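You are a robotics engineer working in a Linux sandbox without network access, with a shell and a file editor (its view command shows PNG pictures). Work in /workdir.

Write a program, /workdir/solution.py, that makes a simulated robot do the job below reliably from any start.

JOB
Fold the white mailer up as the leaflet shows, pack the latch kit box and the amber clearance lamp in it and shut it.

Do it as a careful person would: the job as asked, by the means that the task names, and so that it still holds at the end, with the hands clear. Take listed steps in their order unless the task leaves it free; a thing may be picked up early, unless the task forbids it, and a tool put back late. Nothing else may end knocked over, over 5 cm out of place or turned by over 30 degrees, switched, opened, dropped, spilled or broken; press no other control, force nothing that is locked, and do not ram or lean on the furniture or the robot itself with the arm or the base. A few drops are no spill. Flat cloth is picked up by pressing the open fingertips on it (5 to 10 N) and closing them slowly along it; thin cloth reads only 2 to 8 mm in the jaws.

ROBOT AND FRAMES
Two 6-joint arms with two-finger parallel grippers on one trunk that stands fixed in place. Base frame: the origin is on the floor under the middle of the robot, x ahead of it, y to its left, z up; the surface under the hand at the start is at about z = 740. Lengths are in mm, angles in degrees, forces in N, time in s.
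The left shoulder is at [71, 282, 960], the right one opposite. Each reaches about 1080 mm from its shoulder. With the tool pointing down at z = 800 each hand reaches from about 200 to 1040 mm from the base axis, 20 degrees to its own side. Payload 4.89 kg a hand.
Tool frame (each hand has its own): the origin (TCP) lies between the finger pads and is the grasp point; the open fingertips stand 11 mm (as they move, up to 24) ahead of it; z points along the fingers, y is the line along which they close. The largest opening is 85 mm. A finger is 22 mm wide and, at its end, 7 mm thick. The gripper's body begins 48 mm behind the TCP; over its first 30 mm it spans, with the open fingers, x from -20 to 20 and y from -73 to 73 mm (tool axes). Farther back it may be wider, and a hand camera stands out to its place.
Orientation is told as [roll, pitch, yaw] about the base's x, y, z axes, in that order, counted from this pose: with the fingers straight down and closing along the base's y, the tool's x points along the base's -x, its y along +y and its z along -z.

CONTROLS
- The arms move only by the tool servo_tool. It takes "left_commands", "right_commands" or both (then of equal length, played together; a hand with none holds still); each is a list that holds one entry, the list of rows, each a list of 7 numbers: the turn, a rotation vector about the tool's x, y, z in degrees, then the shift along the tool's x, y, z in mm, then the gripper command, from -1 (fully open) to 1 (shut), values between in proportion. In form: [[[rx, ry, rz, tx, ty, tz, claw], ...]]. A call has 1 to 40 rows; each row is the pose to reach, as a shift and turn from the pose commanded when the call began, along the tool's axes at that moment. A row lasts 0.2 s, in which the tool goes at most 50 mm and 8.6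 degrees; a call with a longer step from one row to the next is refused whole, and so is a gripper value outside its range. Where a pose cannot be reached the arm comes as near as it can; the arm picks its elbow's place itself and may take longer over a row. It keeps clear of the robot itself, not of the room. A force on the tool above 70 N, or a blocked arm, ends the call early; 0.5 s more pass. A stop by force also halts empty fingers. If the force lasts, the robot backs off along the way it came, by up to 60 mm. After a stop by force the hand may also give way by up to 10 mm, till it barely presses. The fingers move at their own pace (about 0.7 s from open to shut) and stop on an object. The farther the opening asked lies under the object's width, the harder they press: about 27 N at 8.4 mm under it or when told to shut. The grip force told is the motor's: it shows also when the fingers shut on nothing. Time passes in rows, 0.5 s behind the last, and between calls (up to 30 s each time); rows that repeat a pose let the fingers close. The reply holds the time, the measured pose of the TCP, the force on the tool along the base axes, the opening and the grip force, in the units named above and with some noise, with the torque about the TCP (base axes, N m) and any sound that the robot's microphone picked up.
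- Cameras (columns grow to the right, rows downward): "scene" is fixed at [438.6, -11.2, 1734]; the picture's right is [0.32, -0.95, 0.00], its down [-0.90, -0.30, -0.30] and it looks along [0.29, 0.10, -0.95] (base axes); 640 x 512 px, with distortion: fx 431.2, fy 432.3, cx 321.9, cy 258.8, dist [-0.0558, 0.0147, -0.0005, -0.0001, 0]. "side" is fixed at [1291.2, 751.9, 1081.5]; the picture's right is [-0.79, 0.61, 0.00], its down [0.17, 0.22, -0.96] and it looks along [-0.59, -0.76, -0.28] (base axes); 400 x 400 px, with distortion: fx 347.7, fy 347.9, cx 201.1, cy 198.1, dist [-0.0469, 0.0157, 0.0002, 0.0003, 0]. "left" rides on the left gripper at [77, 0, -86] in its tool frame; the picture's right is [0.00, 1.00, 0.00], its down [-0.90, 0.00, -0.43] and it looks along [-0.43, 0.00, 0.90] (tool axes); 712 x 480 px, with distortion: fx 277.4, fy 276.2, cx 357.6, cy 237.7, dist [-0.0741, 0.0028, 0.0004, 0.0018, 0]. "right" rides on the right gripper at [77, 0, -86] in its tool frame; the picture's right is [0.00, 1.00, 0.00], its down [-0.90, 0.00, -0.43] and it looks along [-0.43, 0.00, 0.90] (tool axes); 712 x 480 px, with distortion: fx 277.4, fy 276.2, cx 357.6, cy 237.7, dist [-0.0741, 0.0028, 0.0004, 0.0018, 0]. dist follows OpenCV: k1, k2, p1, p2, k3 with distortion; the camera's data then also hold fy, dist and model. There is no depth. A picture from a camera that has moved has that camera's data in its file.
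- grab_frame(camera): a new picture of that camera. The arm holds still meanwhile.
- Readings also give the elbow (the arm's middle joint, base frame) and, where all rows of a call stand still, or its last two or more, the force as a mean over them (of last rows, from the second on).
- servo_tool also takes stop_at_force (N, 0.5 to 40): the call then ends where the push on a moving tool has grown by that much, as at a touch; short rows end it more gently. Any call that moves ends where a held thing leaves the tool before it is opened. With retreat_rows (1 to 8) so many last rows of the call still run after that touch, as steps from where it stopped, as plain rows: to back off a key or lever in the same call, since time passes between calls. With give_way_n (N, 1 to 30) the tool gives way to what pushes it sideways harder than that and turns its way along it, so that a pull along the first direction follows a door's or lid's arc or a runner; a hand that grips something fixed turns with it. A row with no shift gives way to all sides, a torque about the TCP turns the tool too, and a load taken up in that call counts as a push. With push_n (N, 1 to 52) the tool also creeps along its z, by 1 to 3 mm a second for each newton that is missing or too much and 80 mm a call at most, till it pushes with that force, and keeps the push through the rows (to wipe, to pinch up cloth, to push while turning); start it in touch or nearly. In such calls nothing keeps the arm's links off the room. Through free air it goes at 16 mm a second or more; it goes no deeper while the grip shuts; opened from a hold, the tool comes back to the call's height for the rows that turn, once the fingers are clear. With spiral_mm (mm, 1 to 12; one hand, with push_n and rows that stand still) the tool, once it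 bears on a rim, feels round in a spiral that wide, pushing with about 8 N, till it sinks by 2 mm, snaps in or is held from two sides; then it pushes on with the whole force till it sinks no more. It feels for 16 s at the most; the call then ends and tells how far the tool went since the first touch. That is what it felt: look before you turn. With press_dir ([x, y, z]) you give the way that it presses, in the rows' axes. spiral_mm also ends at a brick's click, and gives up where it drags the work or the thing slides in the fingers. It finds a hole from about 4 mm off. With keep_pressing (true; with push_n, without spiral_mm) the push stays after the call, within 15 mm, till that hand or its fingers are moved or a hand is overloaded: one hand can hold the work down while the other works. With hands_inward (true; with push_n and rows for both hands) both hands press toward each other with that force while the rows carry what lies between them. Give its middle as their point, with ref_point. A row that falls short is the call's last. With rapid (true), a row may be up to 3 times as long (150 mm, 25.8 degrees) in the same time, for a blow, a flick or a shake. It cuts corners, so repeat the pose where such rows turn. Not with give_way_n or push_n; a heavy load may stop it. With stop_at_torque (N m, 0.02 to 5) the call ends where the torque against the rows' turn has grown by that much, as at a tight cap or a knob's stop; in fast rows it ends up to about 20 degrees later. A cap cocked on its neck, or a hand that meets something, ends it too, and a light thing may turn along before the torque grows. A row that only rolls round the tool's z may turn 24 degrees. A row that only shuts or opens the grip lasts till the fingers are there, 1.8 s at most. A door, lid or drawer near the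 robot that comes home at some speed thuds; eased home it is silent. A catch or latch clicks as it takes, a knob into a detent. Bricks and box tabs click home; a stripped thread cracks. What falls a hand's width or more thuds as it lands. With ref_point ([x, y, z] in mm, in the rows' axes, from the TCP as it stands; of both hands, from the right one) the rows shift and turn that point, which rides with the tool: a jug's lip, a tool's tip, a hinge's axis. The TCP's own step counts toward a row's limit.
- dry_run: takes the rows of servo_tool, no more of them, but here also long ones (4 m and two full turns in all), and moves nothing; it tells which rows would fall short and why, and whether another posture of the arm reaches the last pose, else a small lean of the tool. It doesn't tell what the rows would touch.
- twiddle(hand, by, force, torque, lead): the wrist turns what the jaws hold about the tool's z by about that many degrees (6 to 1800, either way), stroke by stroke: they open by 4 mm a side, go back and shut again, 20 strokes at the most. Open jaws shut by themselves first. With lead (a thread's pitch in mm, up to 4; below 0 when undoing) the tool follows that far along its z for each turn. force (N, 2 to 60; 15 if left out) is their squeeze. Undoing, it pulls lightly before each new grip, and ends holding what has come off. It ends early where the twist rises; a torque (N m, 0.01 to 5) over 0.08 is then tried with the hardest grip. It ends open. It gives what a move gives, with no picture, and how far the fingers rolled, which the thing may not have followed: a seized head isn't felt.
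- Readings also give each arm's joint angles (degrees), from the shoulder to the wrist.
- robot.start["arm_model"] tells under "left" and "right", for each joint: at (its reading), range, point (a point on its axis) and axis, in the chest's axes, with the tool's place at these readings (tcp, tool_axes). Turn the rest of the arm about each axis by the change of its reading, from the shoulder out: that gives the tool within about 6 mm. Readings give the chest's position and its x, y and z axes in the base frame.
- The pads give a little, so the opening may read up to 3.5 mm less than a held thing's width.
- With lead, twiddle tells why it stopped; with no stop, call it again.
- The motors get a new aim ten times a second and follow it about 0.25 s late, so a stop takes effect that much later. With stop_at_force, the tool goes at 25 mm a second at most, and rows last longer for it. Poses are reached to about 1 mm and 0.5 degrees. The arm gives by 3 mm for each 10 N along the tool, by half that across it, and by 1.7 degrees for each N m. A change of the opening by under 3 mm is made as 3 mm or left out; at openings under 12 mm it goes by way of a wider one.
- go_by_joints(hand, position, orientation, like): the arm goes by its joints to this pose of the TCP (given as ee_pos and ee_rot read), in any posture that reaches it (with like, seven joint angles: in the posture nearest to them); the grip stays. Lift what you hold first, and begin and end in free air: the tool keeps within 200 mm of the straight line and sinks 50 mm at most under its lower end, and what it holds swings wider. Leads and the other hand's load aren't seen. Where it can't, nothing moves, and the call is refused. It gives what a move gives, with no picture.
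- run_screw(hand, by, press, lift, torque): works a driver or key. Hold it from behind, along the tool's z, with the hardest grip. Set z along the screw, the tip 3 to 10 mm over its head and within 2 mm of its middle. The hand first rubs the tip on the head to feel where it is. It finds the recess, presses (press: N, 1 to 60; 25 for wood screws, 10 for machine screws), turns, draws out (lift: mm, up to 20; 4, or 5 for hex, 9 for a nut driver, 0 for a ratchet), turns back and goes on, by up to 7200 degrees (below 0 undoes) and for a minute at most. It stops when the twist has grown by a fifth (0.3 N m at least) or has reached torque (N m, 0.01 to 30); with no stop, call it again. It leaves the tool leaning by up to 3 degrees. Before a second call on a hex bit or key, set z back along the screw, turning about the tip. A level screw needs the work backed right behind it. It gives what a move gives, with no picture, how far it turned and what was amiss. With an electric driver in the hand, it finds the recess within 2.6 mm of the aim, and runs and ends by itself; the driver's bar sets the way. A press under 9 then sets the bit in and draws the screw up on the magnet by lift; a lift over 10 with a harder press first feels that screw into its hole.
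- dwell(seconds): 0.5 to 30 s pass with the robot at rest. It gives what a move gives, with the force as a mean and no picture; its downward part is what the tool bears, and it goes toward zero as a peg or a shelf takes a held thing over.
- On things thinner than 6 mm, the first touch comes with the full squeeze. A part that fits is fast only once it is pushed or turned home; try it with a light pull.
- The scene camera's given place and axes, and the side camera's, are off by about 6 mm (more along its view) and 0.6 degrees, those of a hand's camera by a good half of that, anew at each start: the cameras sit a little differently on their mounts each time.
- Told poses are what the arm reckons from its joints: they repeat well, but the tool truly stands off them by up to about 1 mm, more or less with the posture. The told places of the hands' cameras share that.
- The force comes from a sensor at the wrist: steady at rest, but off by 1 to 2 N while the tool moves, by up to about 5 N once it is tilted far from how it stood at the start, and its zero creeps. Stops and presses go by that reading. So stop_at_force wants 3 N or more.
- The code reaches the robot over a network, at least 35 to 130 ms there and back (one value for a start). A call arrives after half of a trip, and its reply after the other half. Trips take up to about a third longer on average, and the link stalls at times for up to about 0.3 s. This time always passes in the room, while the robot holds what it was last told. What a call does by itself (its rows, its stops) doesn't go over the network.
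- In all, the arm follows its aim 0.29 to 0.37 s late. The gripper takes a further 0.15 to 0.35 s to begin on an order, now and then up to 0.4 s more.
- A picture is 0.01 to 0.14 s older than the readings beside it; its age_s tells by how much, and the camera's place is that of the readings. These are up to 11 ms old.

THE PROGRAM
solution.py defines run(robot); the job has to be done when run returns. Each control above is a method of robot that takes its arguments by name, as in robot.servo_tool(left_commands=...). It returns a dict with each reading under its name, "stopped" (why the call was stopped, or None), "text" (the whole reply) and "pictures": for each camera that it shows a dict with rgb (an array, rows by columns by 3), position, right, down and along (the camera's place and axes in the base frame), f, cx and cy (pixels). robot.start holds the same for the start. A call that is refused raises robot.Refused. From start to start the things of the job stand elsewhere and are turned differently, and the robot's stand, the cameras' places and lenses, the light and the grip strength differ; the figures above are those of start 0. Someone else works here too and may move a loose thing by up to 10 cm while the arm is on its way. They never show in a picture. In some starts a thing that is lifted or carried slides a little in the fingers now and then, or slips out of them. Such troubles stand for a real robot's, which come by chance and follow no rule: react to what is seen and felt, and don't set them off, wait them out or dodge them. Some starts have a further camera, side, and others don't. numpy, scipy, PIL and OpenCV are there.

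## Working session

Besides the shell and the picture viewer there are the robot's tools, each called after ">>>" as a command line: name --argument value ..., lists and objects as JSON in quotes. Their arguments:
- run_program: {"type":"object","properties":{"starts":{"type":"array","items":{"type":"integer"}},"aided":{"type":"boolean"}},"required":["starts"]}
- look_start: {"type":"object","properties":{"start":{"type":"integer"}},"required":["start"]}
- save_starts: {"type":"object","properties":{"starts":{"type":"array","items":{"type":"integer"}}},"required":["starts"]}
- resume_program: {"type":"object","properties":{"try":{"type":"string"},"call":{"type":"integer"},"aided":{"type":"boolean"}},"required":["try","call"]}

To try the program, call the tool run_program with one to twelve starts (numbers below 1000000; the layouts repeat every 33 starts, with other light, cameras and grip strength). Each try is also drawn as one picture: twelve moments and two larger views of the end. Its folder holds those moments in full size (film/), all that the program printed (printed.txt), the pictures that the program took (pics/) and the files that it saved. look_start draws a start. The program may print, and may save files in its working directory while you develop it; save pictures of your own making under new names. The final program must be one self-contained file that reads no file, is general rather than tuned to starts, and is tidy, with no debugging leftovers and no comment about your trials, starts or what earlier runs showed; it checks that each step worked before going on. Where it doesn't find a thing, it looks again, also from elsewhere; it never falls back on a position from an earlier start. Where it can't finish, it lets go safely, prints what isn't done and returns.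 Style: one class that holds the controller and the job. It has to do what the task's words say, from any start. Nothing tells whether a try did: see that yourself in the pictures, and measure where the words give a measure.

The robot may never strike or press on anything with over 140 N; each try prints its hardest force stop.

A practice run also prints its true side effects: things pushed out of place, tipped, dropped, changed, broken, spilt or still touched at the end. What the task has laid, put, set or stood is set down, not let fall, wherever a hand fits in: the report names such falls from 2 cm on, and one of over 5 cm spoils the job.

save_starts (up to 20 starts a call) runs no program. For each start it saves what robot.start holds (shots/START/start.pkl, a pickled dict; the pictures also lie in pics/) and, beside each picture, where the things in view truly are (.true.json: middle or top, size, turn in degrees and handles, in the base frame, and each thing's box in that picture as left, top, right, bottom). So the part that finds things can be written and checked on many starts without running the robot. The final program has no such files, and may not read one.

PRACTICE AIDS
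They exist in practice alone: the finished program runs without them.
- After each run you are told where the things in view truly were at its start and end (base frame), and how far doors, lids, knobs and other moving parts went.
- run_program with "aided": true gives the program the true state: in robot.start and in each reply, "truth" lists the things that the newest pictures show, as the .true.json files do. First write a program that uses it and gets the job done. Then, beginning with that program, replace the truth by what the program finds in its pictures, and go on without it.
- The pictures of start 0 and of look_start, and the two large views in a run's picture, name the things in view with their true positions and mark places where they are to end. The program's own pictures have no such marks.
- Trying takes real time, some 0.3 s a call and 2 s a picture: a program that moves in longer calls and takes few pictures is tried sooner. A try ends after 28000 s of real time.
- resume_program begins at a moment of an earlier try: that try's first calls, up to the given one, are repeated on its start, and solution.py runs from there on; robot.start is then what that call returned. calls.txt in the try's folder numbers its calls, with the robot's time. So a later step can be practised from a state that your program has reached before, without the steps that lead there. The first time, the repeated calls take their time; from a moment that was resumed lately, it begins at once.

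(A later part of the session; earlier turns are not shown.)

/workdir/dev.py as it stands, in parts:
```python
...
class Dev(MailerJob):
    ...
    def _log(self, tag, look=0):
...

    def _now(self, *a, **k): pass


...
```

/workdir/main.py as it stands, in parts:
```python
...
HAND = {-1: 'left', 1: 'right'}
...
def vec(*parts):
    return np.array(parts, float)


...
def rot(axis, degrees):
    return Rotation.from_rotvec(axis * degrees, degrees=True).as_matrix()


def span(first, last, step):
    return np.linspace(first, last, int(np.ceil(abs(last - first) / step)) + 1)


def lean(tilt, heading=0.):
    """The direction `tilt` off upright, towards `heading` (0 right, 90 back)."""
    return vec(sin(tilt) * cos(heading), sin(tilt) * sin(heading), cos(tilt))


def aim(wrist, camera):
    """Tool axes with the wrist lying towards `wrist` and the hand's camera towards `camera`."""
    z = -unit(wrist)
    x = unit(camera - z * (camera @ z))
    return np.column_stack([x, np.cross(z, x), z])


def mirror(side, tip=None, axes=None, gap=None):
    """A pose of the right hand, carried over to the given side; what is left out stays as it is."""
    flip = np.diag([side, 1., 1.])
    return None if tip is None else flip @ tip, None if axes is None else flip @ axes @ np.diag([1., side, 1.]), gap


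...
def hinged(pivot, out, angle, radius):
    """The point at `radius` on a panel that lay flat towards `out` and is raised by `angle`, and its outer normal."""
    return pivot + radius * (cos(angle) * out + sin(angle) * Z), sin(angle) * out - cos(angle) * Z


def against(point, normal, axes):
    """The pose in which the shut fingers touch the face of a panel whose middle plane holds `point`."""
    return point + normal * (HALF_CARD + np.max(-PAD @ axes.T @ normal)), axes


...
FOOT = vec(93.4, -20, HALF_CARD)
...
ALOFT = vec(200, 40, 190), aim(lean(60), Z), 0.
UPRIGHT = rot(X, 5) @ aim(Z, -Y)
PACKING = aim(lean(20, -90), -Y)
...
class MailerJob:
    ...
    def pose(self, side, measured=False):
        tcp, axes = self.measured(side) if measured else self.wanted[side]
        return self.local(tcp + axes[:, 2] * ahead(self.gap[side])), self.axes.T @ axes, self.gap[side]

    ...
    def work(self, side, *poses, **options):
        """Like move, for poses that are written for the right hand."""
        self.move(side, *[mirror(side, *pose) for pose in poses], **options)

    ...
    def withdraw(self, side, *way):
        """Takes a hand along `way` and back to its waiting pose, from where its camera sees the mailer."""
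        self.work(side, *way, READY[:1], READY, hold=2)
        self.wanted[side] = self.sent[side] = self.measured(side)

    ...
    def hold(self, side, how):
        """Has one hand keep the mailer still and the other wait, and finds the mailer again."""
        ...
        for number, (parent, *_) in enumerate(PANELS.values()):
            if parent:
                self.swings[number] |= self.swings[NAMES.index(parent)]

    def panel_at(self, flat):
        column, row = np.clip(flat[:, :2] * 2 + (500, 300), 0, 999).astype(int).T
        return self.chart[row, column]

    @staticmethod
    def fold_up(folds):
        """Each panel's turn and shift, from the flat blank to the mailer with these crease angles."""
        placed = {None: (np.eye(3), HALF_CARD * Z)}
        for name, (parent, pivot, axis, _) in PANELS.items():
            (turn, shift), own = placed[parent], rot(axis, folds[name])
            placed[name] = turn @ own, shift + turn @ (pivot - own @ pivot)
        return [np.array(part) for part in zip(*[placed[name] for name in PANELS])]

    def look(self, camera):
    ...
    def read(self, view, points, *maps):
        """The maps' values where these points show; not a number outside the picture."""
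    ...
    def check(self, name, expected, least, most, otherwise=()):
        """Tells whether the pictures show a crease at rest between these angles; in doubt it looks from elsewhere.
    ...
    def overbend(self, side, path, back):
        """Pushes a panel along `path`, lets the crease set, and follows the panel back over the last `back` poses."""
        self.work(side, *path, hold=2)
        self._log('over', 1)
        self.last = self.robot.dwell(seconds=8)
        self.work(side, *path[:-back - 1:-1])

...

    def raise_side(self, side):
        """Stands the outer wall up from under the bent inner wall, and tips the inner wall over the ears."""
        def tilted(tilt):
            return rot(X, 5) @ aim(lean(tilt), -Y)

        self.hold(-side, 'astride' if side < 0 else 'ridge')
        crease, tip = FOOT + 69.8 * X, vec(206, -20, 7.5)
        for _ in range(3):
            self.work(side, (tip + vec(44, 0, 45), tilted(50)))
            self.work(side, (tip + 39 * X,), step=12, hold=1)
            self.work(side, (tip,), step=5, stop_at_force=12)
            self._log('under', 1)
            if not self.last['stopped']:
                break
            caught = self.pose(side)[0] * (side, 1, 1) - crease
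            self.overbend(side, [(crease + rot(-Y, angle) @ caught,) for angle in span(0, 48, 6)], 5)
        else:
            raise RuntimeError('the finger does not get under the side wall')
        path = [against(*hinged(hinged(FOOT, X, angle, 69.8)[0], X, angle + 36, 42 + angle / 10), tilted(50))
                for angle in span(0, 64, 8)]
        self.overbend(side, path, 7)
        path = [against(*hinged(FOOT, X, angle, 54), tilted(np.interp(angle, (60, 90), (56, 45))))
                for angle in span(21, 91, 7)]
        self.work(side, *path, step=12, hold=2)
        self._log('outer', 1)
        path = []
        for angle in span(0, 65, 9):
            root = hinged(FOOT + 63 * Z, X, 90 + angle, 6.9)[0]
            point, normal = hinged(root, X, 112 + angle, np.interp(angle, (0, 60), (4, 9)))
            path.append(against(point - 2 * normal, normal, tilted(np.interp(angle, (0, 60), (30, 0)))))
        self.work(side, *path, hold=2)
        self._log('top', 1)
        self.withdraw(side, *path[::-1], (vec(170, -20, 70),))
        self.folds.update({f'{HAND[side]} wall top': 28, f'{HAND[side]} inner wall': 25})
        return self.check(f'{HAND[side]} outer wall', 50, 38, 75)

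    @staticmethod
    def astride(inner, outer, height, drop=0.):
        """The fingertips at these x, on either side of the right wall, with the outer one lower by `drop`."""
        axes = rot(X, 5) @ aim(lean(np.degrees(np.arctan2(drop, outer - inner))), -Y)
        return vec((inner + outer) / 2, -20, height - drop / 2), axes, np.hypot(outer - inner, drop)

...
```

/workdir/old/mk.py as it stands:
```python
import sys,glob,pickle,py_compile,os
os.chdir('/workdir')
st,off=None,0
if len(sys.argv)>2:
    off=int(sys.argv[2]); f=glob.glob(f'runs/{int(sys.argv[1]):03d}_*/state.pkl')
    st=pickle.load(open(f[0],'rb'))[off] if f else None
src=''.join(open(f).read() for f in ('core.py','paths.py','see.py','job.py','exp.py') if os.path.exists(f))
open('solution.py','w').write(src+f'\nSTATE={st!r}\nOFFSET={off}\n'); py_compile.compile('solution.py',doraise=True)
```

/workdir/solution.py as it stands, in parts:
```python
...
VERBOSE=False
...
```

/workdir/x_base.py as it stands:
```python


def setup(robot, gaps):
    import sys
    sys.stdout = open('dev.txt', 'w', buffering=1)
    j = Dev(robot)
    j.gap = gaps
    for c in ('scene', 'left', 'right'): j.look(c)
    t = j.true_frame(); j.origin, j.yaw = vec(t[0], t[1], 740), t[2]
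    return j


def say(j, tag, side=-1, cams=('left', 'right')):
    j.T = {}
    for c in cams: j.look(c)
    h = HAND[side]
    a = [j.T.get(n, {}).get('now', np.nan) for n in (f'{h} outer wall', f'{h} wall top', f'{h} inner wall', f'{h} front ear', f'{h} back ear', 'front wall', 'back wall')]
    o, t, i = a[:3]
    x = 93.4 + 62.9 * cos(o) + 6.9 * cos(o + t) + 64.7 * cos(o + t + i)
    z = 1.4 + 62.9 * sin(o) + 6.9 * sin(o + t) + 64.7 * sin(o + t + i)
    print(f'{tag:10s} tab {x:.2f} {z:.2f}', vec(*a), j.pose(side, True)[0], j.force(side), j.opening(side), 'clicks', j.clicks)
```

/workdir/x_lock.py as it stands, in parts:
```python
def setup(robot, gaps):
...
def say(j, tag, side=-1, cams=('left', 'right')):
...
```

```bash
cd /workdir && cat x_base.py > x_lock.py && cat >> x_lock.py <<'E'
def run(robot):
    j = setup(robot, {-1: 30., 1: 70.})
    side = s = -1
    say(j, 'down')
    for way in ((72, 96, 12), (78, 96, 12), (81, 96, 12), (82, 97, 12), (83, 98, 12), (84, 99, 12), (85, 100, 12), (86, 101, 12), (87, 102, 12), (85, 100, 12), (83, 98, 12), (81, 96, 12), (90, 90, 14), (78, 102, 12)):
        j.work(side, j.astride(*way), step=1, hold=3)
        say(j, str(way))
E
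python3 mk.py x=x_lock.py
```

```text
(no output)
```

>>> resume_program --try "079_start5089" --call 280 --aided true

```text
start 5089: the program ran to its end; ended at 596 s after 47 calls; force stops 0; side effects: ml box is still touched; ml box right side is still touched; ml box left inner is still touched; picture: runs/089_start5089/film.png
truly, at the start (base frame, mm): white mailer middle [740.0, 164.0, 741.0], turned -124.0 degrees; latch kit box middle [979.0, 327.0, 749.0], turned -140.0 degrees; white mailer inside top [744.0, 162.0, 743.0], turned -124.0 degrees; amber clearance lamp middle [540.0, -88.0, 749.0], turned -98.0 degrees; white mailer right inner wall middle [633.0, 2.0, 741.0], turned to 0.0 degrees (shut 90.0, open 0.0); white mailer right wall top middle [652.0, 31.0, 741.0], turned to 0.0 degrees (shut 90.0, open 0.0); white mailer right outer wall middle [671.0, 60.0, 741.0], turned to -0.0 degrees (shut 90.0, open 0.0); white mailer right front ear middle [607.0, 116.0, 741.0], turned to -0.0 degrees (shut 90.0, open 0.0); white mailer right back ear middle [747.0, 23.0, 741.0], turned to 0.0 degrees (shut 90.0, open 0.0); white mailer right lid wing middle [823.0, -17.0, 741.0], turned to 0.0 degrees (shut 90.0, open 0.0); brown bullet plug middle [656.0, -372.0, 746.0], turned 45.0 degrees; brown bullet plug middle [634.0, -395.0, 746.0], turned 45.0 degrees; white mailer front wall middle [669.0, 211.0, 741.0], turned to 0.0 degrees (shut 90.0, open 0.0); green bullet plug middle [617.0, -411.0, 746.0], turned 45.0 degrees; white mailer left front ear middle [733.0, 305.0, 741.0], turned to -0.0 degrees (shut 90.0, open 0.0); white mailer back wall middle [812.0, 117.0, 741.0], turned to -0.0 degrees (shut 90.0, open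 0.0)
truly, at the end (base frame, mm): white mailer middle [661.0, 2.0, 741.0], turned -105.0 degrees; latch kit box middle [979.0, 327.0, 749.0], turned -140.0 degrees; white mailer inside top [664.0, 1.0, 743.0], turned -105.0 degrees; amber clearance lamp middle [406.0, -113.0, 749.0], turned -139.0 degrees; white mailer left front ear middle [653.0, 97.0, 773.0], turned to 89.4 degrees (shut 90.0, open 0.0); white mailer right front ear middle [607.0, -78.0, 773.0], turned to 86.3 degrees (shut 90.0, open 0.0); white mailer left outer wall middle [684.0, 93.0, 773.0], turned to 89.4 degrees (shut 90.0, open 0.0); white mailer left inner wall middle [682.0, 82.0, 777.0], turned to 104.4 degrees (shut 90.0, open 0.0); white mailer left wall top middle [684.0, 90.0, 806.0], turned to 65.9 degrees (shut 90.0, open 0.0); white mailer right outer wall middle [629.0, -119.0, 741.0], turned to -0.0 degrees (shut 90.0, open 0.0); white mailer right back ear middle [666.0, -93.0, 771.0], turned to 89.1 degrees (shut 90.0, open 0.0); white mailer left back ear middle [712.0, 82.0, 771.0], turned to 89.5 degrees (shut 90.0, open 0.0); white mailer right wall top middle [620.0, -152.0, 741.0], turned to 0.5 degrees (shut 90.0, open 0.0); white mailer front wall middle [607.0, 16.0, 773.0], turned to 87.4 degrees (shut 90.0, open 0.0); white mailer right inner wall middle [611.0, -185.0, 742.0], turned to -0.0 degrees (shut 90.0, open 0.0); white mailer back wall middle [712.0, -11.0, 773.0], turned to 91.2 degrees (shut 90.0, open 0.0)
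truly, parts that move: white mailer right inner wall turns from 90 (shut) to 0 (open) degrees: 0 at the start, 0 to 0 on the way, -0 at the end; white mailer right wall top turns from 90 (shut) to 0 (open) degrees: 0 at the start, 0 to 0.5 on the way, 0.5 at the end; white mailer right outer wall turns from 90 (shut) to 0 (open) degrees: -0 at the start, -0 to 2.5 on the way, -0 at the end; white mailer right front ear turns from 90 (shut) to 0 (open) degrees: -0 at the start, -33 to 145.7 on the way, 86.3 at the end; white mailer right back ear turns from 90 (shut) to 0 (open) degrees: 0 at the start, -68.5 to 150.6 on the way, 89.1 at the end; white mailer right lid wing turns from 90 (shut) to 0 (open) degrees: 0 at the start, 0 to 1.7 on the way, 1.3 at the end; white mailer front wall turns from 90 (shut) to 0 (open) degrees: 0 at the start, 0 to 149.8 on the way, 87.4 at the end; white mailer left front ear turns from 90 (shut) to 0 (open) degrees: -0 at the start, -33 to 144.1 on the way, 89.4 at the end
```

```bash
cd /workdir && cat $(ls -d runs/* | tail -1)/dev.txt; grep -h -E "^   (top|up|down) .*(Wtop)" runs/0[5-9]*/dev.txt | grep -o -E "^   (top|up|down)|[LR](Iwall|Wtop)=[0-9]+" | tr '\n' ' ' | sed 's/   /\n/g' | grep down | sort | uniq -c | head -40
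```

```text
down       tab 64.77 5.81 [88.5 76.6 83.5 89.3 89.4 87.4 91.3] [-82.2 -20.7  11.9] [1.4 0.9 1.1] 30.7 clicks 0
(72, 96, 12) tab 70.38 3.99 [88.9 74.6 90.7 89.4 89.4 87.4 91.3] [-83.7 -20.2  11.5] [1.4 0.3 0.2] 24.1 clicks 0
(78, 96, 12) tab 77.55 2.35 [89.3 74.1 97.7 89.4 89.5 87.4 91.2] [-86.9 -20.3  11.7] [ 2.4  0.1 -0.5] 17.8 clicks 0
(81, 96, 12) tab 80.22 2.28 [ 89.5  71.2 102.9  89.4  89.5  87.4  91.2] [-88.  -20.   11.5] [ 3.4  0.7 -0.6] 14.8 clicks 0
(82, 97, 12) tab 80.45 2.27 [ 89.5  71.1 103.2  89.4  89.5  87.4  91.2] [-88.2 -20.   11.5] [ 3.2  0.8 -0.5] 14.8 clicks 0
(83, 98, 12) tab 81.03 2.23 [ 89.6  70.7 104.1  89.5  89.5  87.4  91.2] [-88.6 -20.   11.6] [4.6 0.1 1.2] 14.8 clicks 0
(84, 99, 12) tab 83.22 2.16 [ 89.8  69.5 107.2  89.5  89.5  87.4  91.2] [-90.2 -20.   11.4] [ 3.9 -0.6  0.7] 14.8 clicks 0
(85, 100, 12) tab 85.14 2.08 [ 89.9  69.3 109.1  89.5  89.5  87.4  91.2] [-91.9 -19.9  11.4] [ 3.1  0.4 -1.4] 14.8 clicks 0
(86, 101, 12) tab 86.95 2.04 [ 90.   69.3 110.7  89.6  89.6  87.4  91.2] [-93.5 -19.9  11.5] [ 2.6  0.3 -1.1] 14.8 clicks 0
(87, 102, 12) tab 86.95 2.04 [ 90.   69.3 110.7  89.6  89.6  87.4  91.2] [-93.6 -19.8  11.5] [3.5 0.4 0.8] 14.8 clicks 0
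(85, 100, 12) tab 85.71 2.09 [ 89.9  69.1 109.8  89.5  89.5  87.4  91.2] [-92.2 -19.8  11.3] [ 1.1 -0.2  0.4] 14.4 clicks 0
(83, 98, 12) tab 84.15 2.19 [ 89.8  68.8 108.7  89.5  89.5  87.4  91.2] [-91.1 -20.4  11.5] [ 0.9  0.4 -0.4] 14.4 clicks 0
(81, 96, 12) tab 81.02 2.49 [ 89.7  68.3 106.4  89.5  89.5  87.4  91.2] [-88.5 -20.3  11.6] [0.6 0.6 0.4] 14.4 clicks 0
(90, 90, 14) tab 86.99 2.15 [ 90.1  68.2 111.8  89.6  89.6  87.4  91.2] [-90.8 -20.1  12.2] [-2.4  1.2 -0.7] 9.2 clicks 0
(78, 102, 12) tab 76.22 3.52 [ 89.4  65.9 104.4  89.4  89.5  87.4  91.2] [-89.3 -19.9  11.7] [0.6 0.9 1.1] 24.4 clicks 0
      1  down LIwall=60 LWtop=98 
      1  down LIwall=83 LWtop=76
      1  down LIwall=85 LWtop=74
      1  down RIwall=51 RWtop=68
      1  down RIwall=55 RWtop=97
      1  down RIwall=57 RWtop=60
      1  down RIwall=57 RWtop=98
      1  down RIwall=59 RWtop=98
      1  down RIwall=61 RWtop=98
      1  down RIwall=76 RWtop=93
      1  down RIwall=93 RWtop=43
      1  down RIwall=98 RWtop=81
```

```bash
cd /workdir && cp main.py old/main_078.py && python3 - <<'E'
s=open('main.py').read()
a=s.index("    def raise_side(self, side):"); b=s.index("    @staticmethod\n    def astride(")
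s=s[:a]+'''    def raise_side(self, side):
        """Stands the outer wall up from under the bent inner wall, and tips the inner wall over the ears."""
        self.hold(-side, 'astride' if side < 0 else 'ridge')
        crease, tip = FOOT + 69.8 * X, vec(206, -20, 7.5)
        for _ in range(3):
            self.work(side, (tip + vec(44, 0, 45), tilted(50)))
            self.work(side, (tip + 39 * X,), step=12, hold=1)
            self.work(side, (tip,), step=5, stop_at_force=12)
            self._log('under', 1)
            if not self.last['stopped']:
                break
            caught = self.pose(side)[0] * (side, 1, 1) - crease
            self.overbend(side, [(crease + rot(-Y, angle) @ caught,) for angle in span(0, 48, 6)], 5)
        else:
            raise RuntimeError('the finger does not get under the side wall')
        path = [against(*hinged(hinged(FOOT, X, angle, 69.8)[0], X, angle + 36, 42 + angle / 10), tilted(50))
                for angle in span(0, 64, 8)]
        self.overbend(side, path, 7)
        self.curl_side(side)
        self.folds.update({f'{HAND[side]} wall top': 52, f'{HAND[side]} inner wall': 25})
        return self.check(f'{HAND[side]} outer wall', 50, 38, 75)

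    def curl_side(self, side):
        """Pushes a side wall upright and presses its narrow top flat, so that this crease will bear the tabs down."""
        path = [against(*hinged(FOOT, X, angle, 54), tilted(np.interp(angle, (60, 90), (56, 45))))
                for angle in span(21, 91, 7)]
        self.work(side, *path, step=12, hold=2)
        self._log('outer', 1)
        path = []
        for angle in span(10, 100, 9):
            ridge, tilt = hinged(FOOT + 63 * Z, X, 90 + angle, 6.9)[0], np.clip(78 - angle, 0, 50)
            path.append(against(ridge - 1.5 * lean(tilt), lean(tilt), tilted(tilt)))
            self._probe(side, path[-1], angle)
        self.overbend(side, path, len(path))
        self._log('top', 1)
        self.withdraw(side, (vec(170, -20, 70),))

'''+s[b:]
s=s.replace('''def mirror(side,''','''def tilted(tilt):
    """Tool axes for work on the right wall: leaning outward by `tilt`, and a little away from the lid."""
    return rot(X, 5) @ aim(lean(tilt), -Y)


def mirror(side,''')
s=s.replace("UPRIGHT = rot(X, 5) @ aim(Z, -Y)","UPRIGHT = tilted(0)")
s=s.replace("axes = rot(X, 5) @ aim(lean(np.degrees(np.arctan2(drop, outer - inner))), -Y)","axes = tilted(np.degrees(np.arctan2(drop, outer - inner)))")
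open('main.py','w').write(s)
d=open('dev.py').read()
d=d.replace("    def _now(self","""    def _probe(self, side, pose, tag):
        if VERBOSE:
            self.work(side, pose, hold=1); self._log(f'probe {tag:.0f}', 1)

    def _now(self""")
open('dev.py','w').write(d)
E
python3 mk.py 80/5089 "raise the left" to="lock the left" look -v tries=2
```

```text
resume 080_start5089 291 raise the left wall
```

>>> resume_program --try "080_start5089" --call 291 --aided true

```text
start 5089: the program ran to its end; ended at 636 s after 141 calls; force stops 0; side effects: ml box is still touched; ml box right side is still touched; picture: runs/090_start5089/film.png
truly, at the start (base frame, mm): white mailer middle [740.0, 164.0, 741.0], turned -124.0 degrees; latch kit box middle [979.0, 327.0, 749.0], turned -140.0 degrees; white mailer inside top [744.0, 162.0, 743.0], turned -124.0 degrees; amber clearance lamp middle [540.0, -88.0, 749.0], turned -98.0 degrees; white mailer right inner wall middle [633.0, 2.0, 741.0], turned to 0.0 degrees (shut 90.0, open 0.0); white mailer right wall top middle [652.0, 31.0, 741.0], turned to 0.0 degrees (shut 90.0, open 0.0); white mailer right outer wall middle [671.0, 60.0, 741.0], turned to -0.0 degrees (shut 90.0, open 0.0); white mailer right front ear middle [607.0, 116.0, 741.0], turned to -0.0 degrees (shut 90.0, open 0.0); white mailer right back ear middle [747.0, 23.0, 741.0], turned to 0.0 degrees (shut 90.0, open 0.0); white mailer right lid wing middle [823.0, -17.0, 741.0], turned to 0.0 degrees (shut 90.0, open 0.0); brown bullet plug middle [656.0, -372.0, 746.0], turned 45.0 degrees; brown bullet plug middle [634.0, -395.0, 746.0], turned 45.0 degrees; white mailer front wall middle [669.0, 211.0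, 741.0], turned to 0.0 degrees (shut 90.0, open 0.0); green bullet plug middle [617.0, -411.0, 746.0], turned 45.0 degrees; white mailer left front ear middle [733.0, 305.0, 741.0], turned to -0.0 degrees (shut 90.0, open 0.0); white mailer back wall middle [812.0, 117.0, 741.0], turned to -0.0 degrees (shut 90.0, open 0.0)
truly, at the end (base frame, mm): white mailer middle [659.0, 1.0, 741.0], turned -105.0 degrees; latch kit box middle [979.0, 327.0, 749.0], turned -140.0 degrees; white mailer inside top [663.0, 0.0, 743.0], turned -105.0 degrees; amber clearance lamp middle [405.0, -113.0, 749.0], turned -138.0 degrees; white mailer right front ear middle [605.0, -79.0, 772.0], turned to 86.9 degrees (shut 90.0, open 0.0); white mailer right outer wall middle [626.0, -120.0, 741.0], turned to -0.0 degrees (shut 90.0, open 0.0); white mailer right back ear middle [664.0, -94.0, 771.0], turned to 89.1 degrees (shut 90.0, open 0.0); white mailer right wall top middle [617.0, -154.0, 741.0], turned to 0.6 degrees (shut 90.0, open 0.0); white mailer front wall middle [607.0, 15.0, 773.0], turned to 88.9 degrees (shut 90.0, open 0.0); white mailer right inner wall middle [608.0, -187.0, 742.0], turned to 0.0 degrees (shut 90.0, open 0.0); white mailer back wall middle [711.0, -14.0, 773.0], turned to 90.9 degrees (shut 90.0, open 0.0); white mailer right lid wing middle [691.0, -117.0, 856.0], turned to 1.0 degrees (shut 90.0, open 0.0); white mailer lid middle [719.0, -16.0, 856.0], turned to -10.6 degrees (shut 90.0, open 0.0); white mailer left lid wing middle [746.0, 86.0, 856.0], turned to 1.2 degrees (shut 90.0, open 0.0); white mailer left wall top middle [683.0, 88.0, 804.0], turned to 93.1 degrees (shut 90.0, open 0.0); white mailer left inner wall middle [682.0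, 84.0, 773.0], turned to 86.2 degrees (shut 90.0, open 0.0)
truly, parts that move: white mailer right inner wall turns from 90 (shut) to 0 (open) degrees: 0 at the start, 0 to 0 on the way, 0 at the end; white mailer right wall top turns from 90 (shut) to 0 (open) degrees: 0 at the start, 0 to 0.6 on the way, 0.6 at the end; white mailer right outer wall turns from 90 (shut) to 0 (open) degrees: -0 at the start, -0.1 to 2.5 on the way, -0 at the end; white mailer right front ear turns from 90 (shut) to 0 (open) degrees: -0 at the start, -40.5 to 146.6 on the way, 86.9 at the end; white mailer right back ear turns from 90 (shut) to 0 (open) degrees: 0 at the start, -63.7 to 150.3 on the way, 89.1 at the end; white mailer right lid wing turns from 90 (shut) to 0 (open) degrees: 0 at the start, 0 to 1.5 on the way, 1 at the end; white mailer front wall turns from 90 (shut) to 0 (open) degrees: 0 at the start, 0 to 151.7 on the way, 88.9 at the end; white mailer left front ear turns from 90 (shut) to 0 (open) degrees: -0 at the start, -40.5 to 145.6 on the way, 89.5 at the end
The mailer is folded, packed and shut.
```

```bash
cd /workdir && cat $(ls -d runs/* | tail -1)/dev.txt | sed -E 's/ r \[[^g]*g73.6//; s/[LR][FB]ear=[0-9/]+ ?//g'
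```

```text
== raise the left wall #291 t=519
   under l [-205.4  -20.     8.1] F[-0.2 -0.6  1.2] g0.0 LIwall=26/22 LOwall=3/0 
   over l [-120.5  -20.5  113.1] F[-0.9 -0.2  0.9] g0.0 LIwall=40/22 LOwall=56/0 LWtop=8/0 
   outer l [-98.1 -19.9  56.3] F[-1.2 -0.3  0.7] g0.0 LOwall=89/0 
   probe 10 l [-93.3 -19.9  71.8] F[-3.6  0.3 -0.3] g0.0 LOwall=90/0 
   probe 19 l [-92.8 -20.   72. ] F[-5.8 -1.3  1. ] g0.0 LOwall=90/0 LWtop=4/0 
   probe 28 l [-92.6 -19.6  72.1] F[-5.9 -1.4  1. ] g0.0 LOwall=90/0 LWtop=5/0 
   probe 37 l [-92.8 -19.7  72.3] F[-7.8 -0.5  1. ] g0.0 LOwall=90/0 LWtop=7/0 
   probe 46 l [-92.3 -19.5  72.4] F[-11.4  -1.3   2.5] g0.0 LOwall=91/0 LWtop=12/0 
   probe 55 l [-92.1 -19.4  71.9] F[-13.8  -0.1   3.5] g0.0 LOwall=91/0 LWtop=15/0 
   probe 64 l [-92.2 -19.4  71.2] F[-14.7  -1.1   3.9] g0.0 LOwall=91/0 LWtop=20/0 
   probe 73 l [-91.8 -19.4  70. ] F[-14.6  -0.6   4.2] g0.0 LOwall=91/0 LWtop=32/0 
   probe 82 l [-91.5 -19.3  69. ] F[-13.9   0.4   4. ] g0.0 LOwall=91/0 LWtop=39/0 
   probe 91 l [-90.9 -19.7  68.2] F[-13.2  -0.2   5.5] g0.0 LOwall=91/0 LWtop=44/0 
   probe 100 l [-90.4 -19.7  67.8] F[-13.3  -0.3   6.2] g0.0 LOwall=91/0 LWtop=48/0 
   over l [-87.2 -19.5  69.4] F[-3.1  0.  10.5] g0.0 LIwall=25/22 LOwall=90/0 LWtop=52/0 
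   top l [-92.  -20.3  71.8] F[-0.3 -0.4  1.7] g0.0 LOwall=86/0 LWtop=33/0 
   fit [659.6   0.4] -104.8 moved [2.  0.2 0. ] n 443/1 sd 0.38 ERR [-0.5  0.5] 0.5
   scan left outer wall: 50.0 lead 25 true None LWtop=30/52 
   fit [659.7   0.5] -104.9 moved [-0.1  0.1 -0.1] n 524/1 sd 0.36 ERR [-0.6  0.6] 0.4
== lock the left wall #380 t=588
   before l [-201.4  -27.2  101.4] F[ 0.3 -0.8  1.7] g47.7 LWtop=30/48 
   caught l [-124.4  -20.4   56.5] F[-0.9  0.2  3.1] g48.1 LIwall=30/24 LOwall=62/51 LWtop=40/48 
   up l [-73.8 -20.   61.1] F[-0.2 -0.3  1.4] g48.1 LIwall=42/24 LOwall=90/51 LWtop=53/48 
   down l [-80.6 -20.6  11.7] F[0.7 1.1 1.1] g30.3 LIwall=61/24 LOwall=89/51 LWtop=98/48 
   shut l [-90.2 -20.6  13.5] F[-0.3 -3.2  4.3] g9.2 LIwall=109/24 LOwall=90/51 LWtop=71/48 
   fit [659.8   0.6] -104.8 moved [-0.1  0.1  0. ] n 475/0 sd 0.36 ERR [-0.4  0.7] 0.5
   scan left outer wall: 89.5 lead 28 true None LIwall=102/87 LWtop=77/93 
   fit [659.8   0.5] -104.8 moved [ 0.1 -0.   0. ] n 500/1 sd 0.29 ERR [-0.3  0.7] 0.5
   ** heard: click, click
   home l [-86.3 -20.3  64.8] F[ 0.7 -3.  23.6] g0.0 
   fit [660.    0.7] -104.8 moved [-0.2  0.1 -0. ] n 442/0 sd 0.36 ERR [-0.2  0.8] 0.4
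   scan left outer wall: 89.5 lead 28 true None 
   fit [659.9   0.5] -104.8 moved [ 0.1 -0.   0. ] n 480/0 sd 0.29 ERR [-0.   0.8] 0.5
   fit [659.9   0.6] -104.8 moved [-0. -0.  0.] n 475/0 sd 0.28 ERR [-0.   0.8] 0.5
The mailer is folded, packed and shut.
== END #432 t=634
```

```bash
cd /workdir && python3 - <<'E'
s=open('main.py').read()
s=s.replace('''            path.append(against(ridge - 1.5 * lean(tilt), lean(tilt), tilted(tilt)))
''','''            path.append(against(ridge - (1 + angle / 22) * lean(tilt), lean(tilt), tilted(tilt)))
''')
open('main.py','w').write(s)
E
python3 mk.py 80/5089 "raise the left" to="lock the right" look tries=2
```

```text
resume 080_start5089 291 raise the left wall
```

>>> resume_program --try "080_start5089" --call 291 --aided true

```text
start 5089: the program ran to its end; ended at 841 s after 276 calls; force stops 0; side effects: ml box left side is still touched; ml box left roll is still touched; picture: runs/091_start5089/film.png
truly, at the start (base frame, mm): white mailer middle [740.0, 164.0, 741.0], turned -124.0 degrees; latch kit box middle [979.0, 327.0, 749.0], turned -140.0 degrees; white mailer inside top [744.0, 162.0, 743.0], turned -124.0 degrees; amber clearance lamp middle [540.0, -88.0, 749.0], turned -98.0 degrees; white mailer right inner wall middle [633.0, 2.0, 741.0], turned to 0.0 degrees (shut 90.0, open 0.0); white mailer right wall top middle [652.0, 31.0, 741.0], turned to 0.0 degrees (shut 90.0, open 0.0); white mailer right outer wall middle [671.0, 60.0, 741.0], turned to -0.0 degrees (shut 90.0, open 0.0); white mailer right front ear middle [607.0, 116.0, 741.0], turned to -0.0 degrees (shut 90.0, open 0.0); white mailer right back ear middle [747.0, 23.0, 741.0], turned to 0.0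 degrees (shut 90.0, open 0.0); white mailer right lid wing middle [823.0, -17.0, 741.0], turned to 0.0 degrees (shut 90.0, open 0.0); brown bullet plug middle [656.0, -372.0, 746.0], turned 45.0 degrees; brown bullet plug middle [634.0, -395.0, 746.0], turned 45.0 degrees; white mailer front wall middle [669.0, 211.0, 741.0], turned to 0.0 degrees (shut 90.0, open 0.0); green bullet plug middle [617.0, -411.0, 746.0], turned 45.0 degrees; white mailer left front ear middle [733.0, 305.0, 741.0], turned to -0.0 degrees (shut 90.0, open 0.0); white mailer back wall middle [812.0, 117.0, 741.0], turned to -0.0 degrees (shut 90.0, open 0.0)
truly, at the end (base frame, mm): white mailer middle [662.0, -2.0, 741.0], turned -106.0 degrees; latch kit box middle [979.0, 327.0, 749.0], turned -140.0 degrees; white mailer inside top [666.0, -3.0, 743.0], turned -106.0 degrees; amber clearance lamp middle [405.0, -113.0, 749.0], turned -138.0 degrees; white mailer left wall top middle [686.0, 84.0, 804.0], turned to 93.5 degrees (shut 90.0, open 0.0); white mailer left outer wall middle [687.0, 88.0, 773.0], turned to 90.4 degrees (shut 90.0, open 0.0); white mailer left inner wall middle [685.0, 81.0, 773.0], turned to 85.8 degrees (shut 90.0, open 0.0); white mailer left lid wing middle [750.0, 83.0, 856.0], turned to 1.1 degrees (shut 90.0, open 0.0); white mailer front wall middle [609.0, 13.0, 773.0], turned to 89.1 degrees (shut 90.0, open 0.0); white mailer back wall middle [713.0, -16.0, 773.0], turned to 90.4 degrees (shut 90.0, open 0.0); white mailer lid middle [722.0, -19.0, 856.0], turned to -10.8 degrees (shut 90.0, open 0.0); white mailer right wall top middle [637.0, -89.0, 806.0], turned to 69.6 degrees (shut 90.0, open 0.0); white mailer right lid wing middle [694.0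, -120.0, 856.0], turned to 0.9 degrees (shut 90.0, open 0.0); white mailer right front ear middle [608.0, -80.0, 772.0], turned to 89.5 degrees (shut 90.0, open 0.0); white mailer tuck flap middle [736.0, -23.0, 935.0], turned to -0.0 degrees (shut 90.0, open 0.0); white mailer right outer wall middle [637.0, -92.0, 773.0], turned to 89.8 degrees (shut 90.0, open 0.0)
truly, parts that move: white mailer right inner wall turns from 90 (shut) to 0 (open) degrees: 0 at the start, 0 to 111.1 on the way, 108.6 at the end; white mailer right wall top turns from 90 (shut) to 0 (open) degrees: 0 at the start, 0 to 99 on the way, 69.6 at the end; white mailer right outer wall turns from 90 (shut) to 0 (open) degrees: -0 at the start, -0.1 to 91.1 on the way, 89.8 at the end; white mailer right front ear turns from 90 (shut) to 0 (open) degrees: -0 at the start, -0 to 113 on the way, 89.5 at the end; white mailer right back ear turns from 90 (shut) to 0 (open) degrees: 0 at the start, 0 to 113 on the way, 89.5 at the end; white mailer right lid wing turns from 90 (shut) to 0 (open) degrees: 0 at the start, 0 to 1.2 on the way, 0.9 at the end; white mailer front wall turns from 90 (shut) to 0 (open) degrees: 0 at the start, 0 to 90.1 on the way, 89.1 at the end; white mailer left front ear turns from 90 (shut) to 0 (open) degrees: -0 at the start, -0 to 108.6 on the way, 90.7 at the end
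  FAILED lock_side (1,)
  FAILED lock_side (1,)
Not done: lock the right wall
```

```bash
cd /workdir && cat $(ls -d runs/* | tail -1)/dev.txt | sed -E 's/ r \[[^g]*g73.6//; s/[LR][FB]ear=[0-9/]+ ?//g'
```

```text
== raise the left wall #291 t=519
   under l [-205.4  -20.2    7.7] F[-0.1 -0.9  0.9] g0.0 LIwall=26/22 LOwall=3/0 
   over l [-120.1  -20.4  113.3] F[-0.6 -0.3  1. ] g0.0 LIwall=40/22 LOwall=56/0 LWtop=8/0 
   outer l [-98.5 -19.6  55.9] F[-1.4 -0.9  0.4] g0.0 LOwall=89/0 
   over l [-91.9 -19.8  66.6] F[-17.   -1.8  10.3] g0.0 LIwall=26/22 LOwall=91/0 LWtop=42/0 
   top l [-91.5 -20.2  72.2] F[-0.1 -0.   1.6] g0.0 LOwall=87/0 LWtop=24/0 
   fit [659.2  -0.2] -104.7 moved [2.7 0.  0.1] n 434/1 sd 0.39 ERR [-0.3  0.1] 0.6
   scan left outer wall: 50.0 lead 15 true None LWtop=23/52 
== lock the left wall #325 t=566
   before l [-200.4  -27.4  102.7] F[-0.5 -0.3  1.6] g48.1 LWtop=23/52 
   caught l [-123.4  -19.9   56.6] F[-0.8 -1.   2.3] g48.1 LOwall=69/51 LWtop=26/52 
   up l [-73.8 -20.2  61.6] F[-1.3  0.5  2.1] g48.1 LIwall=47/25 LOwall=90/51 LWtop=48/52 
   down l [-80.8 -20.4  12.2] F[-0.3  1.6  2.6] g28.9 LIwall=61/25 LOwall=89/51 LWtop=98/52 
   shut l [-90.6 -20.4  13.7] F[-1.5 -0.6 -0.6] g9.2 LIwall=109/25 LOwall=90/51 LWtop=71/52 
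   scan left outer wall: 92.0 lead 34 true None LIwall=102/87 LWtop=77/93 
   ** heard: click, click
   home l [-87.2 -20.   64.8] F[ 1.4 -3.9 23.2] g0.0 
   scan left outer wall: 92.0 lead 27 true None 
== bend the right wall #377 t=613
   !! stopped in row 3 (right hand): the held thing left the tool; the commanded pose is now the measured one
   held l [-15.1 -16.2   2.5] F[-2.1 -7.2 29.7] g0.0 
   edge -1.2 0.3 0.0
   edge l [-15.2 -15.6   2.6] F[-2.1 -5.  29.3] g0.0 r [230.5  -0.4   0.9] F[9.9 0.8 0.2] g0.0 
   arc l [-15.3 -15.5   2.6] F[-1.9 -4.8 29.1] g0.0 r [195.3  -0.5  55.6] F[3.  0.4 1.7] g0.0 
   scan right inner wall: 22.5 lead 42 true 22.5 
== raise the right wall #413 t=664
   held l [-95.5 -13.   62.4] F[-4.4 -4.2 22.6] g51.1 
   under l [-95.4 -13.1  62.3] F[-3.8 -3.5 22. ] g51.1 r [207.  -19.9   7.6] F[ 1.7 -0.4  1.1] g0.0 RIwall=25/22 ROwall=3/0
   over l [-95.3 -13.3  62.3] F[-3.4 -3.1 22.6] g51.1 r [120.5 -19.6 112.6] F[1.6 0.3 1.8] g0.0 RIwall=39/22 ROwall=58/0 RWtop=8/0
   outer l [-95.4 -13.2  62.1] F[-3.6 -2.5 22.3] g51.1 r [ 99.8 -19.8  55.3] F[ 2.  -0.1 -0.3] g0.0 ROwall=90/0
   over l [-99.1 -12.6  62.1] F[-12.   -0.1  20.6] g52.2 r [ 94.6 -19.1  64.6] F[24.8 -3.1 13.2] g0.0 ROwall=91/0 RWtop=54/0
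   top l [-96.6 -12.2  62.1] F[-6.4  0.2 21.4] g51.4 r [ 93.1 -19.6  71.1] F[ 1.  -0.6  1.4] g0.0 ROwall=88/0 RWtop=33/0
   scan right outer wall: 37.5 lead -2 true 51.7 RWtop=31/52
   scan right outer wall: 40.0 lead 5 true 51.7 RWtop=31/52
== lock the right wall #466 t=744
   before l [-95.3 -14.7  62. ] F[-5.1 -0.4 21.7] g51.4 r [205.5 -28.1  97.6] F[ 1.4 -0.8  1.4] g48.5 RIwall=23/15 ROwall=52/48 RWtop=31/43
   caught l [-95.2 -14.7  61.9] F[-4.3 -0.3 21.8] g51.4 r [125.7 -20.6  55.5] F[2.2 0.6 2.9] g48.8 RIwall=29/15 ROwall=62/48 RWtop=40/43
   up l [-95.2 -14.7  61.9] F[-4.6 -0.2 22. ] g51.4 r [ 73.3 -20.4  61.5] F[1.3 0.3 0.9] g48.5 RIwall=41/15 ROwall=90/48 RWtop=54/43
   down l [-95.2 -14.7  61.9] F[-4.1 -0.3 21.4] g51.4 r [ 81.4 -20.2  12.9] F[3.3 0.7 3.3] g30.3 RIwall=59/15 ROwall=90/48 RWtop=99/43
   shut l [-95.2 -14.7  61.8] F[-4.8 -0.1 21.6] g51.4 r [ 92.1 -20.5  14.3] F[ 6.6  1.8 -0.1] g9.2 RIwall=111/15 ROwall=90/48 RWtop=69/43
   scan right outer wall: 87.0 lead 50 true 89.9 RWtop=69/93
   home l [-95.8 -14.9  61.8] F[-3.9  1.2 20.2] g51.4 r [ 85.7 -20.   67. ] F[ 3.3 -3.1 31.2] g0.0 RIwall=109/87 RWtop=69/93
   scan right outer wall: 87.0 lead 50 true 89.8 RWtop=70/93
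  FAILED lock_side (1,)
   before l [-95.8 -14.7  61.9] F[-3.3 -0.1 21. ] g51.4 r [116.8 -28.2 146.2] F[0.6 0.2 0.2] g47.7 RIwall=108/87 RWtop=70/94
   caught l [-95.7 -14.7  61.9] F[-3.1 -0.4 21.4] g51.4 r [ 83.4 -20.8  63. ] F[0.7 0.4 0.2] g47.7 RIwall=108/87 RWtop=70/94
   up l [-95.7 -14.7  61.9] F[-3.2 -0.2 21.6] g51.4 r [ 73.3 -20.6  60.8] F[ 1.   0.3 -1. ] g47.7 RIwall=108/87 RWtop=70/94
   down l [-95.7 -14.7  61.8] F[-3.4 -0.1 20.9] g51.4 r [ 80.9 -20.5  12.2] F[1.9 0.6 1. ] g30.3 RWtop=75/94
   shut l [-96.1 -14.7  61.8] F[-4.3 -0.6 20.9] g51.4 r [ 91.4 -21.   12.6] F[ 6.3  1.  -1.7] g9.2 RIwall=111/87 RWtop=69/94
   scan right outer wall: 87.0 lead 50 true 89.9 RWtop=69/93
   home l [-95.8 -14.7  61.7] F[-2.9  1.4 19.7] g51.4 r [ 85.8 -20.2  67.1] F[ 3.2 -3.6 31.6] g0.0 RIwall=109/87 RWtop=70/93
   scan right outer wall: 87.0 lead 50 true 89.8 RWtop=70/93
  FAILED lock_side (1,)
Not done: lock the right wall
== END #567 t=840
```

```bash
cd /workdir && cat x_base.py > x_lock.py && cat >> x_lock.py <<'E'
def run(robot):
    import sys
    sys.stdout = open('dev.txt', 'w', buffering=1)
    j = Dev(robot)
    side = s = 1
    tip, axes, gap = j.astride(50, 97, 66, 10)
    turns = [rot(Y, 90 - angle) for angle in span(50 - 8, 90, 6)]
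    path = [(FOOT + turn @ (tip - FOOT), turn @ axes, gap) for turn in turns]
    tip, axes, _ = path[0]
    j.work(side, (tip - 90 * axes[:, 2], axes, gap))
    j.work(side, path[0], step=8, hold=1)
    j.work(side, *path, step=8, hold=1)
    j.work(side, *[j.astride(*way) for way in ((50, 97, 46), (60, 96, 36), (66, 96, 12))], step=3, hold=2)
    say(j, 'down', s, ('scene', 'left', 'right'))
    for x in (72, 76, 80, 82, 83, 84, 85, 86, 87, 88, 89, 90, 91, 90, 88, 87, 86, 85, 84, 83, 82, 80):
        j.work(side, j.astride(x, max(96, x + 16), 12), step=0.7, hold=2)
        say(j, str(x), s, ('left', 'right'))
E
python3 mk.py 91 "lock the right" x=x_lock.py
```

```text
resume 091_start5089 466 lock the right wall
```

>>> resume_program --try "091_start5089" --call 466 --aided true

```text
start 5089: the program ran to its end; ended at 805 s after 75 calls; force stops 0; side effects: ml box right side is still touched; ml box left side is still touched; ml box left roll is still touched; picture: runs/092_start5089/film.png
truly, at the start (base frame, mm): white mailer middle [740.0, 164.0, 741.0], turned -124.0 degrees; latch kit box middle [979.0, 327.0, 749.0], turned -140.0 degrees; white mailer inside top [744.0, 162.0, 743.0], turned -124.0 degrees; amber clearance lamp middle [540.0, -88.0, 749.0], turned -98.0 degrees; white mailer right inner wall middle [633.0, 2.0, 741.0], turned to 0.0 degrees (shut 90.0, open 0.0); white mailer right wall top middle [652.0, 31.0, 741.0], turned to 0.0 degrees (shut 90.0, open 0.0); white mailer right outer wall middle [671.0, 60.0, 741.0], turned to -0.0 degrees (shut 90.0, open 0.0); white mailer right front ear middle [607.0, 116.0, 741.0], turned to -0.0 degrees (shut 90.0, open 0.0); white mailer right back ear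 middle [747.0, 23.0, 741.0], turned to 0.0 degrees (shut 90.0, open 0.0); white mailer right lid wing middle [823.0, -17.0, 741.0], turned to 0.0 degrees (shut 90.0, open 0.0); brown bullet plug middle [656.0, -372.0, 746.0], turned 45.0 degrees; brown bullet plug middle [634.0, -395.0, 746.0], turned 45.0 degrees; white mailer front wall middle [669.0, 211.0, 741.0], turned to 0.0 degrees (shut 90.0, open 0.0); green bullet plug middle [617.0, -411.0, 746.0], turned 45.0 degrees; white mailer left front ear middle [733.0, 305.0, 741.0], turned to -0.0 degrees (shut 90.0, open 0.0); white mailer back wall middle [812.0, 117.0, 741.0], turned to -0.0 degrees (shut 90.0, open 0.0)
truly, at the end (base frame, mm): white mailer middle [661.0, -3.0, 742.0], turned -105.0 degrees; latch kit box middle [979.0, 327.0, 749.0], turned -140.0 degrees; white mailer inside top [665.0, -4.0, 743.0], turned -105.0 degrees; amber clearance lamp middle [405.0, -113.0, 749.0], turned -138.0 degrees; white mailer right front ear middle [608.0, -81.0, 773.0], turned to 89.5 degrees (shut 90.0, open 0.0); white mailer right inner wall middle [639.0, -85.0, 777.0], turned to 107.8 degrees (shut 90.0, open 0.0); white mailer right outer wall middle [637.0, -93.0, 774.0], turned to 89.9 degrees (shut 90.0, open 0.0); white mailer left wall top middle [685.0, 84.0, 804.0], turned to 93.5 degrees (shut 90.0, open 0.0); white mailer right wall top middle [638.0, -89.0, 807.0], turned to 69.6 degrees (shut 90.0, open 0.0); white mailer left outer wall middle [686.0, 87.0, 773.0], turned to 89.7 degrees (shut 90.0, open 0.0); white mailer right back ear middle [666.0, -98.0, 772.0], turned to 89.5 degrees (shut 90.0, open 0.0); white mailer left inner wall middle [684.0, 81.0, 773.0], turned to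 85.8 degrees (shut 90.0, open 0.0); white mailer left front ear middle [656.0, 92.0, 772.0], turned to 89.5 degrees (shut 90.0, open 0.0); white mailer left back ear middle [714.0, 76.0, 771.0], turned to 89.5 degrees (shut 90.0, open 0.0); white mailer left lid wing middle [750.0, 83.0, 856.0], turned to 1.1 degrees (shut 90.0, open 0.0); white mailer front wall middle [609.0, 12.0, 773.0], turned to 89.0 degrees (shut 90.0, open 0.0)
truly, parts that move: white mailer right inner wall turns from 90 (shut) to 0 (open) degrees: 0 at the start, 0 to 108.4 on the way, 107.8 at the end; white mailer right wall top turns from 90 (shut) to 0 (open) degrees: 0 at the start, 0 to 99.1 on the way, 69.6 at the end; white mailer right outer wall turns from 90 (shut) to 0 (open) degrees: -0 at the start, -0.1 to 91.1 on the way, 89.9 at the end; white mailer right front ear turns from 90 (shut) to 0 (open) degrees: -0 at the start, -0 to 113 on the way, 89.5 at the end; white mailer right back ear turns from 90 (shut) to 0 (open) degrees: 0 at the start, 0 to 113 on the way, 89.5 at the end; white mailer right lid wing turns from 90 (shut) to 0 (open) degrees: 0 at the start, 0 to 1.2 on the way, 0.9 at the end; white mailer front wall turns from 90 (shut) to 0 (open) degrees: 0 at the start, 0 to 90.1 on the way, 89 at the end; white mailer left front ear turns from 90 (shut) to 0 (open) degrees: -0 at the start, -0 to 108.6 on the way, 89.5 at the end
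```

```bash
cd /workdir && cat $(ls -d runs/* | tail -1)/dev.txt
```

```text
   !! stopped in row 19 (right hand): the held thing left the tool; the commanded pose is now the measured one
down       tab 62.23 3.06 [90.4 99.  58.9 90.  89.9 88.9  nan] [ 81.6 -20.   13.2] [ 3.3 -1.7  2.7] 30.0 clicks 2
72         tab 65.82 2.60 [89.1 97.1 64.2 89.4 89.4 88.9  nan] [ 83.6 -19.8  12.9] [ 1.7 -1.7  2. ] 26.6 clicks 2
76         tab 69.89 2.49 [89.  87.5 77.6 89.4 89.4 88.9  nan] [ 85.6 -19.8  13.4] [0.9 1.4 2.9] 23.3 clicks 2
80         tab 74.98 2.39 [89.1 78.  91.6 89.4 89.4 88.9  nan] [ 87.7 -19.9  14. ] [1.5 1.6 4.4] 19.2 clicks 2
82         tab 76.26 2.36 [89.2 76.  94.7 89.4 89.4 88.9  nan] [ 88.4 -19.9  14. ] [-4.7  0.7  3.4] 18.1 clicks 2
83         tab 76.72 2.35 [89.2 75.4 95.7 89.4 89.4 88.9  nan] [ 88.7 -19.9  14. ] [-5.1  0.9  3.4] 17.8 clicks 2
84         tab 77.31 2.33 [89.3 74.5 97.1 89.4 89.5 88.9  nan] [ 89.3 -19.8  13.9] [-7.6  1.4  2.5] 16.6 clicks 2
85         tab 77.77 2.30 [89.3 74.2 97.8 89.4 89.4 88.9  nan] [ 89.6 -20.   13.9] [-8.4  1.4  2.7] 16.3 clicks 2
   !! stopped in row 1 (right hand): the held thing left the tool; the commanded pose is now the measured one
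86         tab 78.12 2.31 [89.3 73.7 98.6 89.4 89.5 89.   nan] [ 90.4 -19.7  14. ] [-7.8  0.3  2.1] 16.3 clicks 2
87         tab 79.28 2.28 [ 89.4  72.4 100.9  89.4  89.5  89.    nan] [ 91.7 -19.6  13.9] [-7.7  0.1  2. ] 16.3 clicks 2
88         tab 80.33 2.25 [ 89.5  71.4 102.8  89.5  89.5  89.    nan] [ 92.8 -19.3  13.9] [-8.   0.6  2. ] 16.3 clicks 2
89         tab 81.84 2.22 [ 89.6  70.2 105.3  89.5  89.5  89.    nan] [ 94.1 -19.5  13.6] [-6.9  0.6  1.2] 16.3 clicks 2
90         tab 82.07 2.21 [ 89.7  69.9 105.8  89.5  89.5  89.    nan] [ 94.5 -19.5  13.6] [-6.7  0.2  1.5] 16.3 clicks 2
91         tab 84.46 2.10 [ 89.8  69.5 108.3  89.5  89.5  89.    nan] [ 96.2 -19.2  13.5] [-5.5  0.2  1.5] 16.3 clicks 2
90         tab 84.57 2.09 [ 89.8  69.5 108.4  89.5  89.5  89.    nan] [ 96.2 -19.5  13.1] [-2.4  1.   0.6] 15.9 clicks 2
88         tab 84.57 2.09 [ 89.8  69.5 108.4  89.5  89.5  89.    nan] [ 96.  -19.7  12.6] [-0.9  0.5 -0.3] 15.5 clicks 2
87         tab 84.56 2.08 [ 89.8  69.6 108.3  89.5  89.5  89.    nan] [ 95.  -19.8  12.3] [ 0.7  1.  -0.5] 15.5 clicks 2
86         tab 84.45 2.08 [ 89.8  69.6 108.2  89.5  89.5  89.    nan] [ 93.9 -20.   11.6] [ 0.7  0.5 -0.3] 15.5 clicks 2
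85         tab 84.34 2.09 [ 89.8  69.6 108.1  89.5  89.5  89.    nan] [ 93.2 -20.   12.2] [ 0.7  0.3 -0.5] 15.5 clicks 2
84         tab 84.23 2.09 [ 89.8  69.6 108.   89.5  89.5  89.    nan] [ 91.6 -19.4  11.7] [ 1.2  0.4 -0.4] 15.5 clicks 2
83         tab 84.11 2.10 [ 89.8  69.6 107.9  89.5  89.5  89.    nan] [ 91.2 -19.5  12.1] [ 3.3  0.6 -0.1] 15.5 clicks 2
82         tab 84.11 2.10 [ 89.8  69.6 107.9  89.5  89.5  89.    nan] [ 91.2 -19.6  12.6] [ 4.2  0.2 -0.1] 15.9 clicks 2
80         tab 84.00 2.09 [ 89.9  69.6 107.8  89.5  89.5  89.    nan] [ 90.6 -19.5  11.9] [ 8.9 -0.6  0.4] 16.3 clicks 2
```

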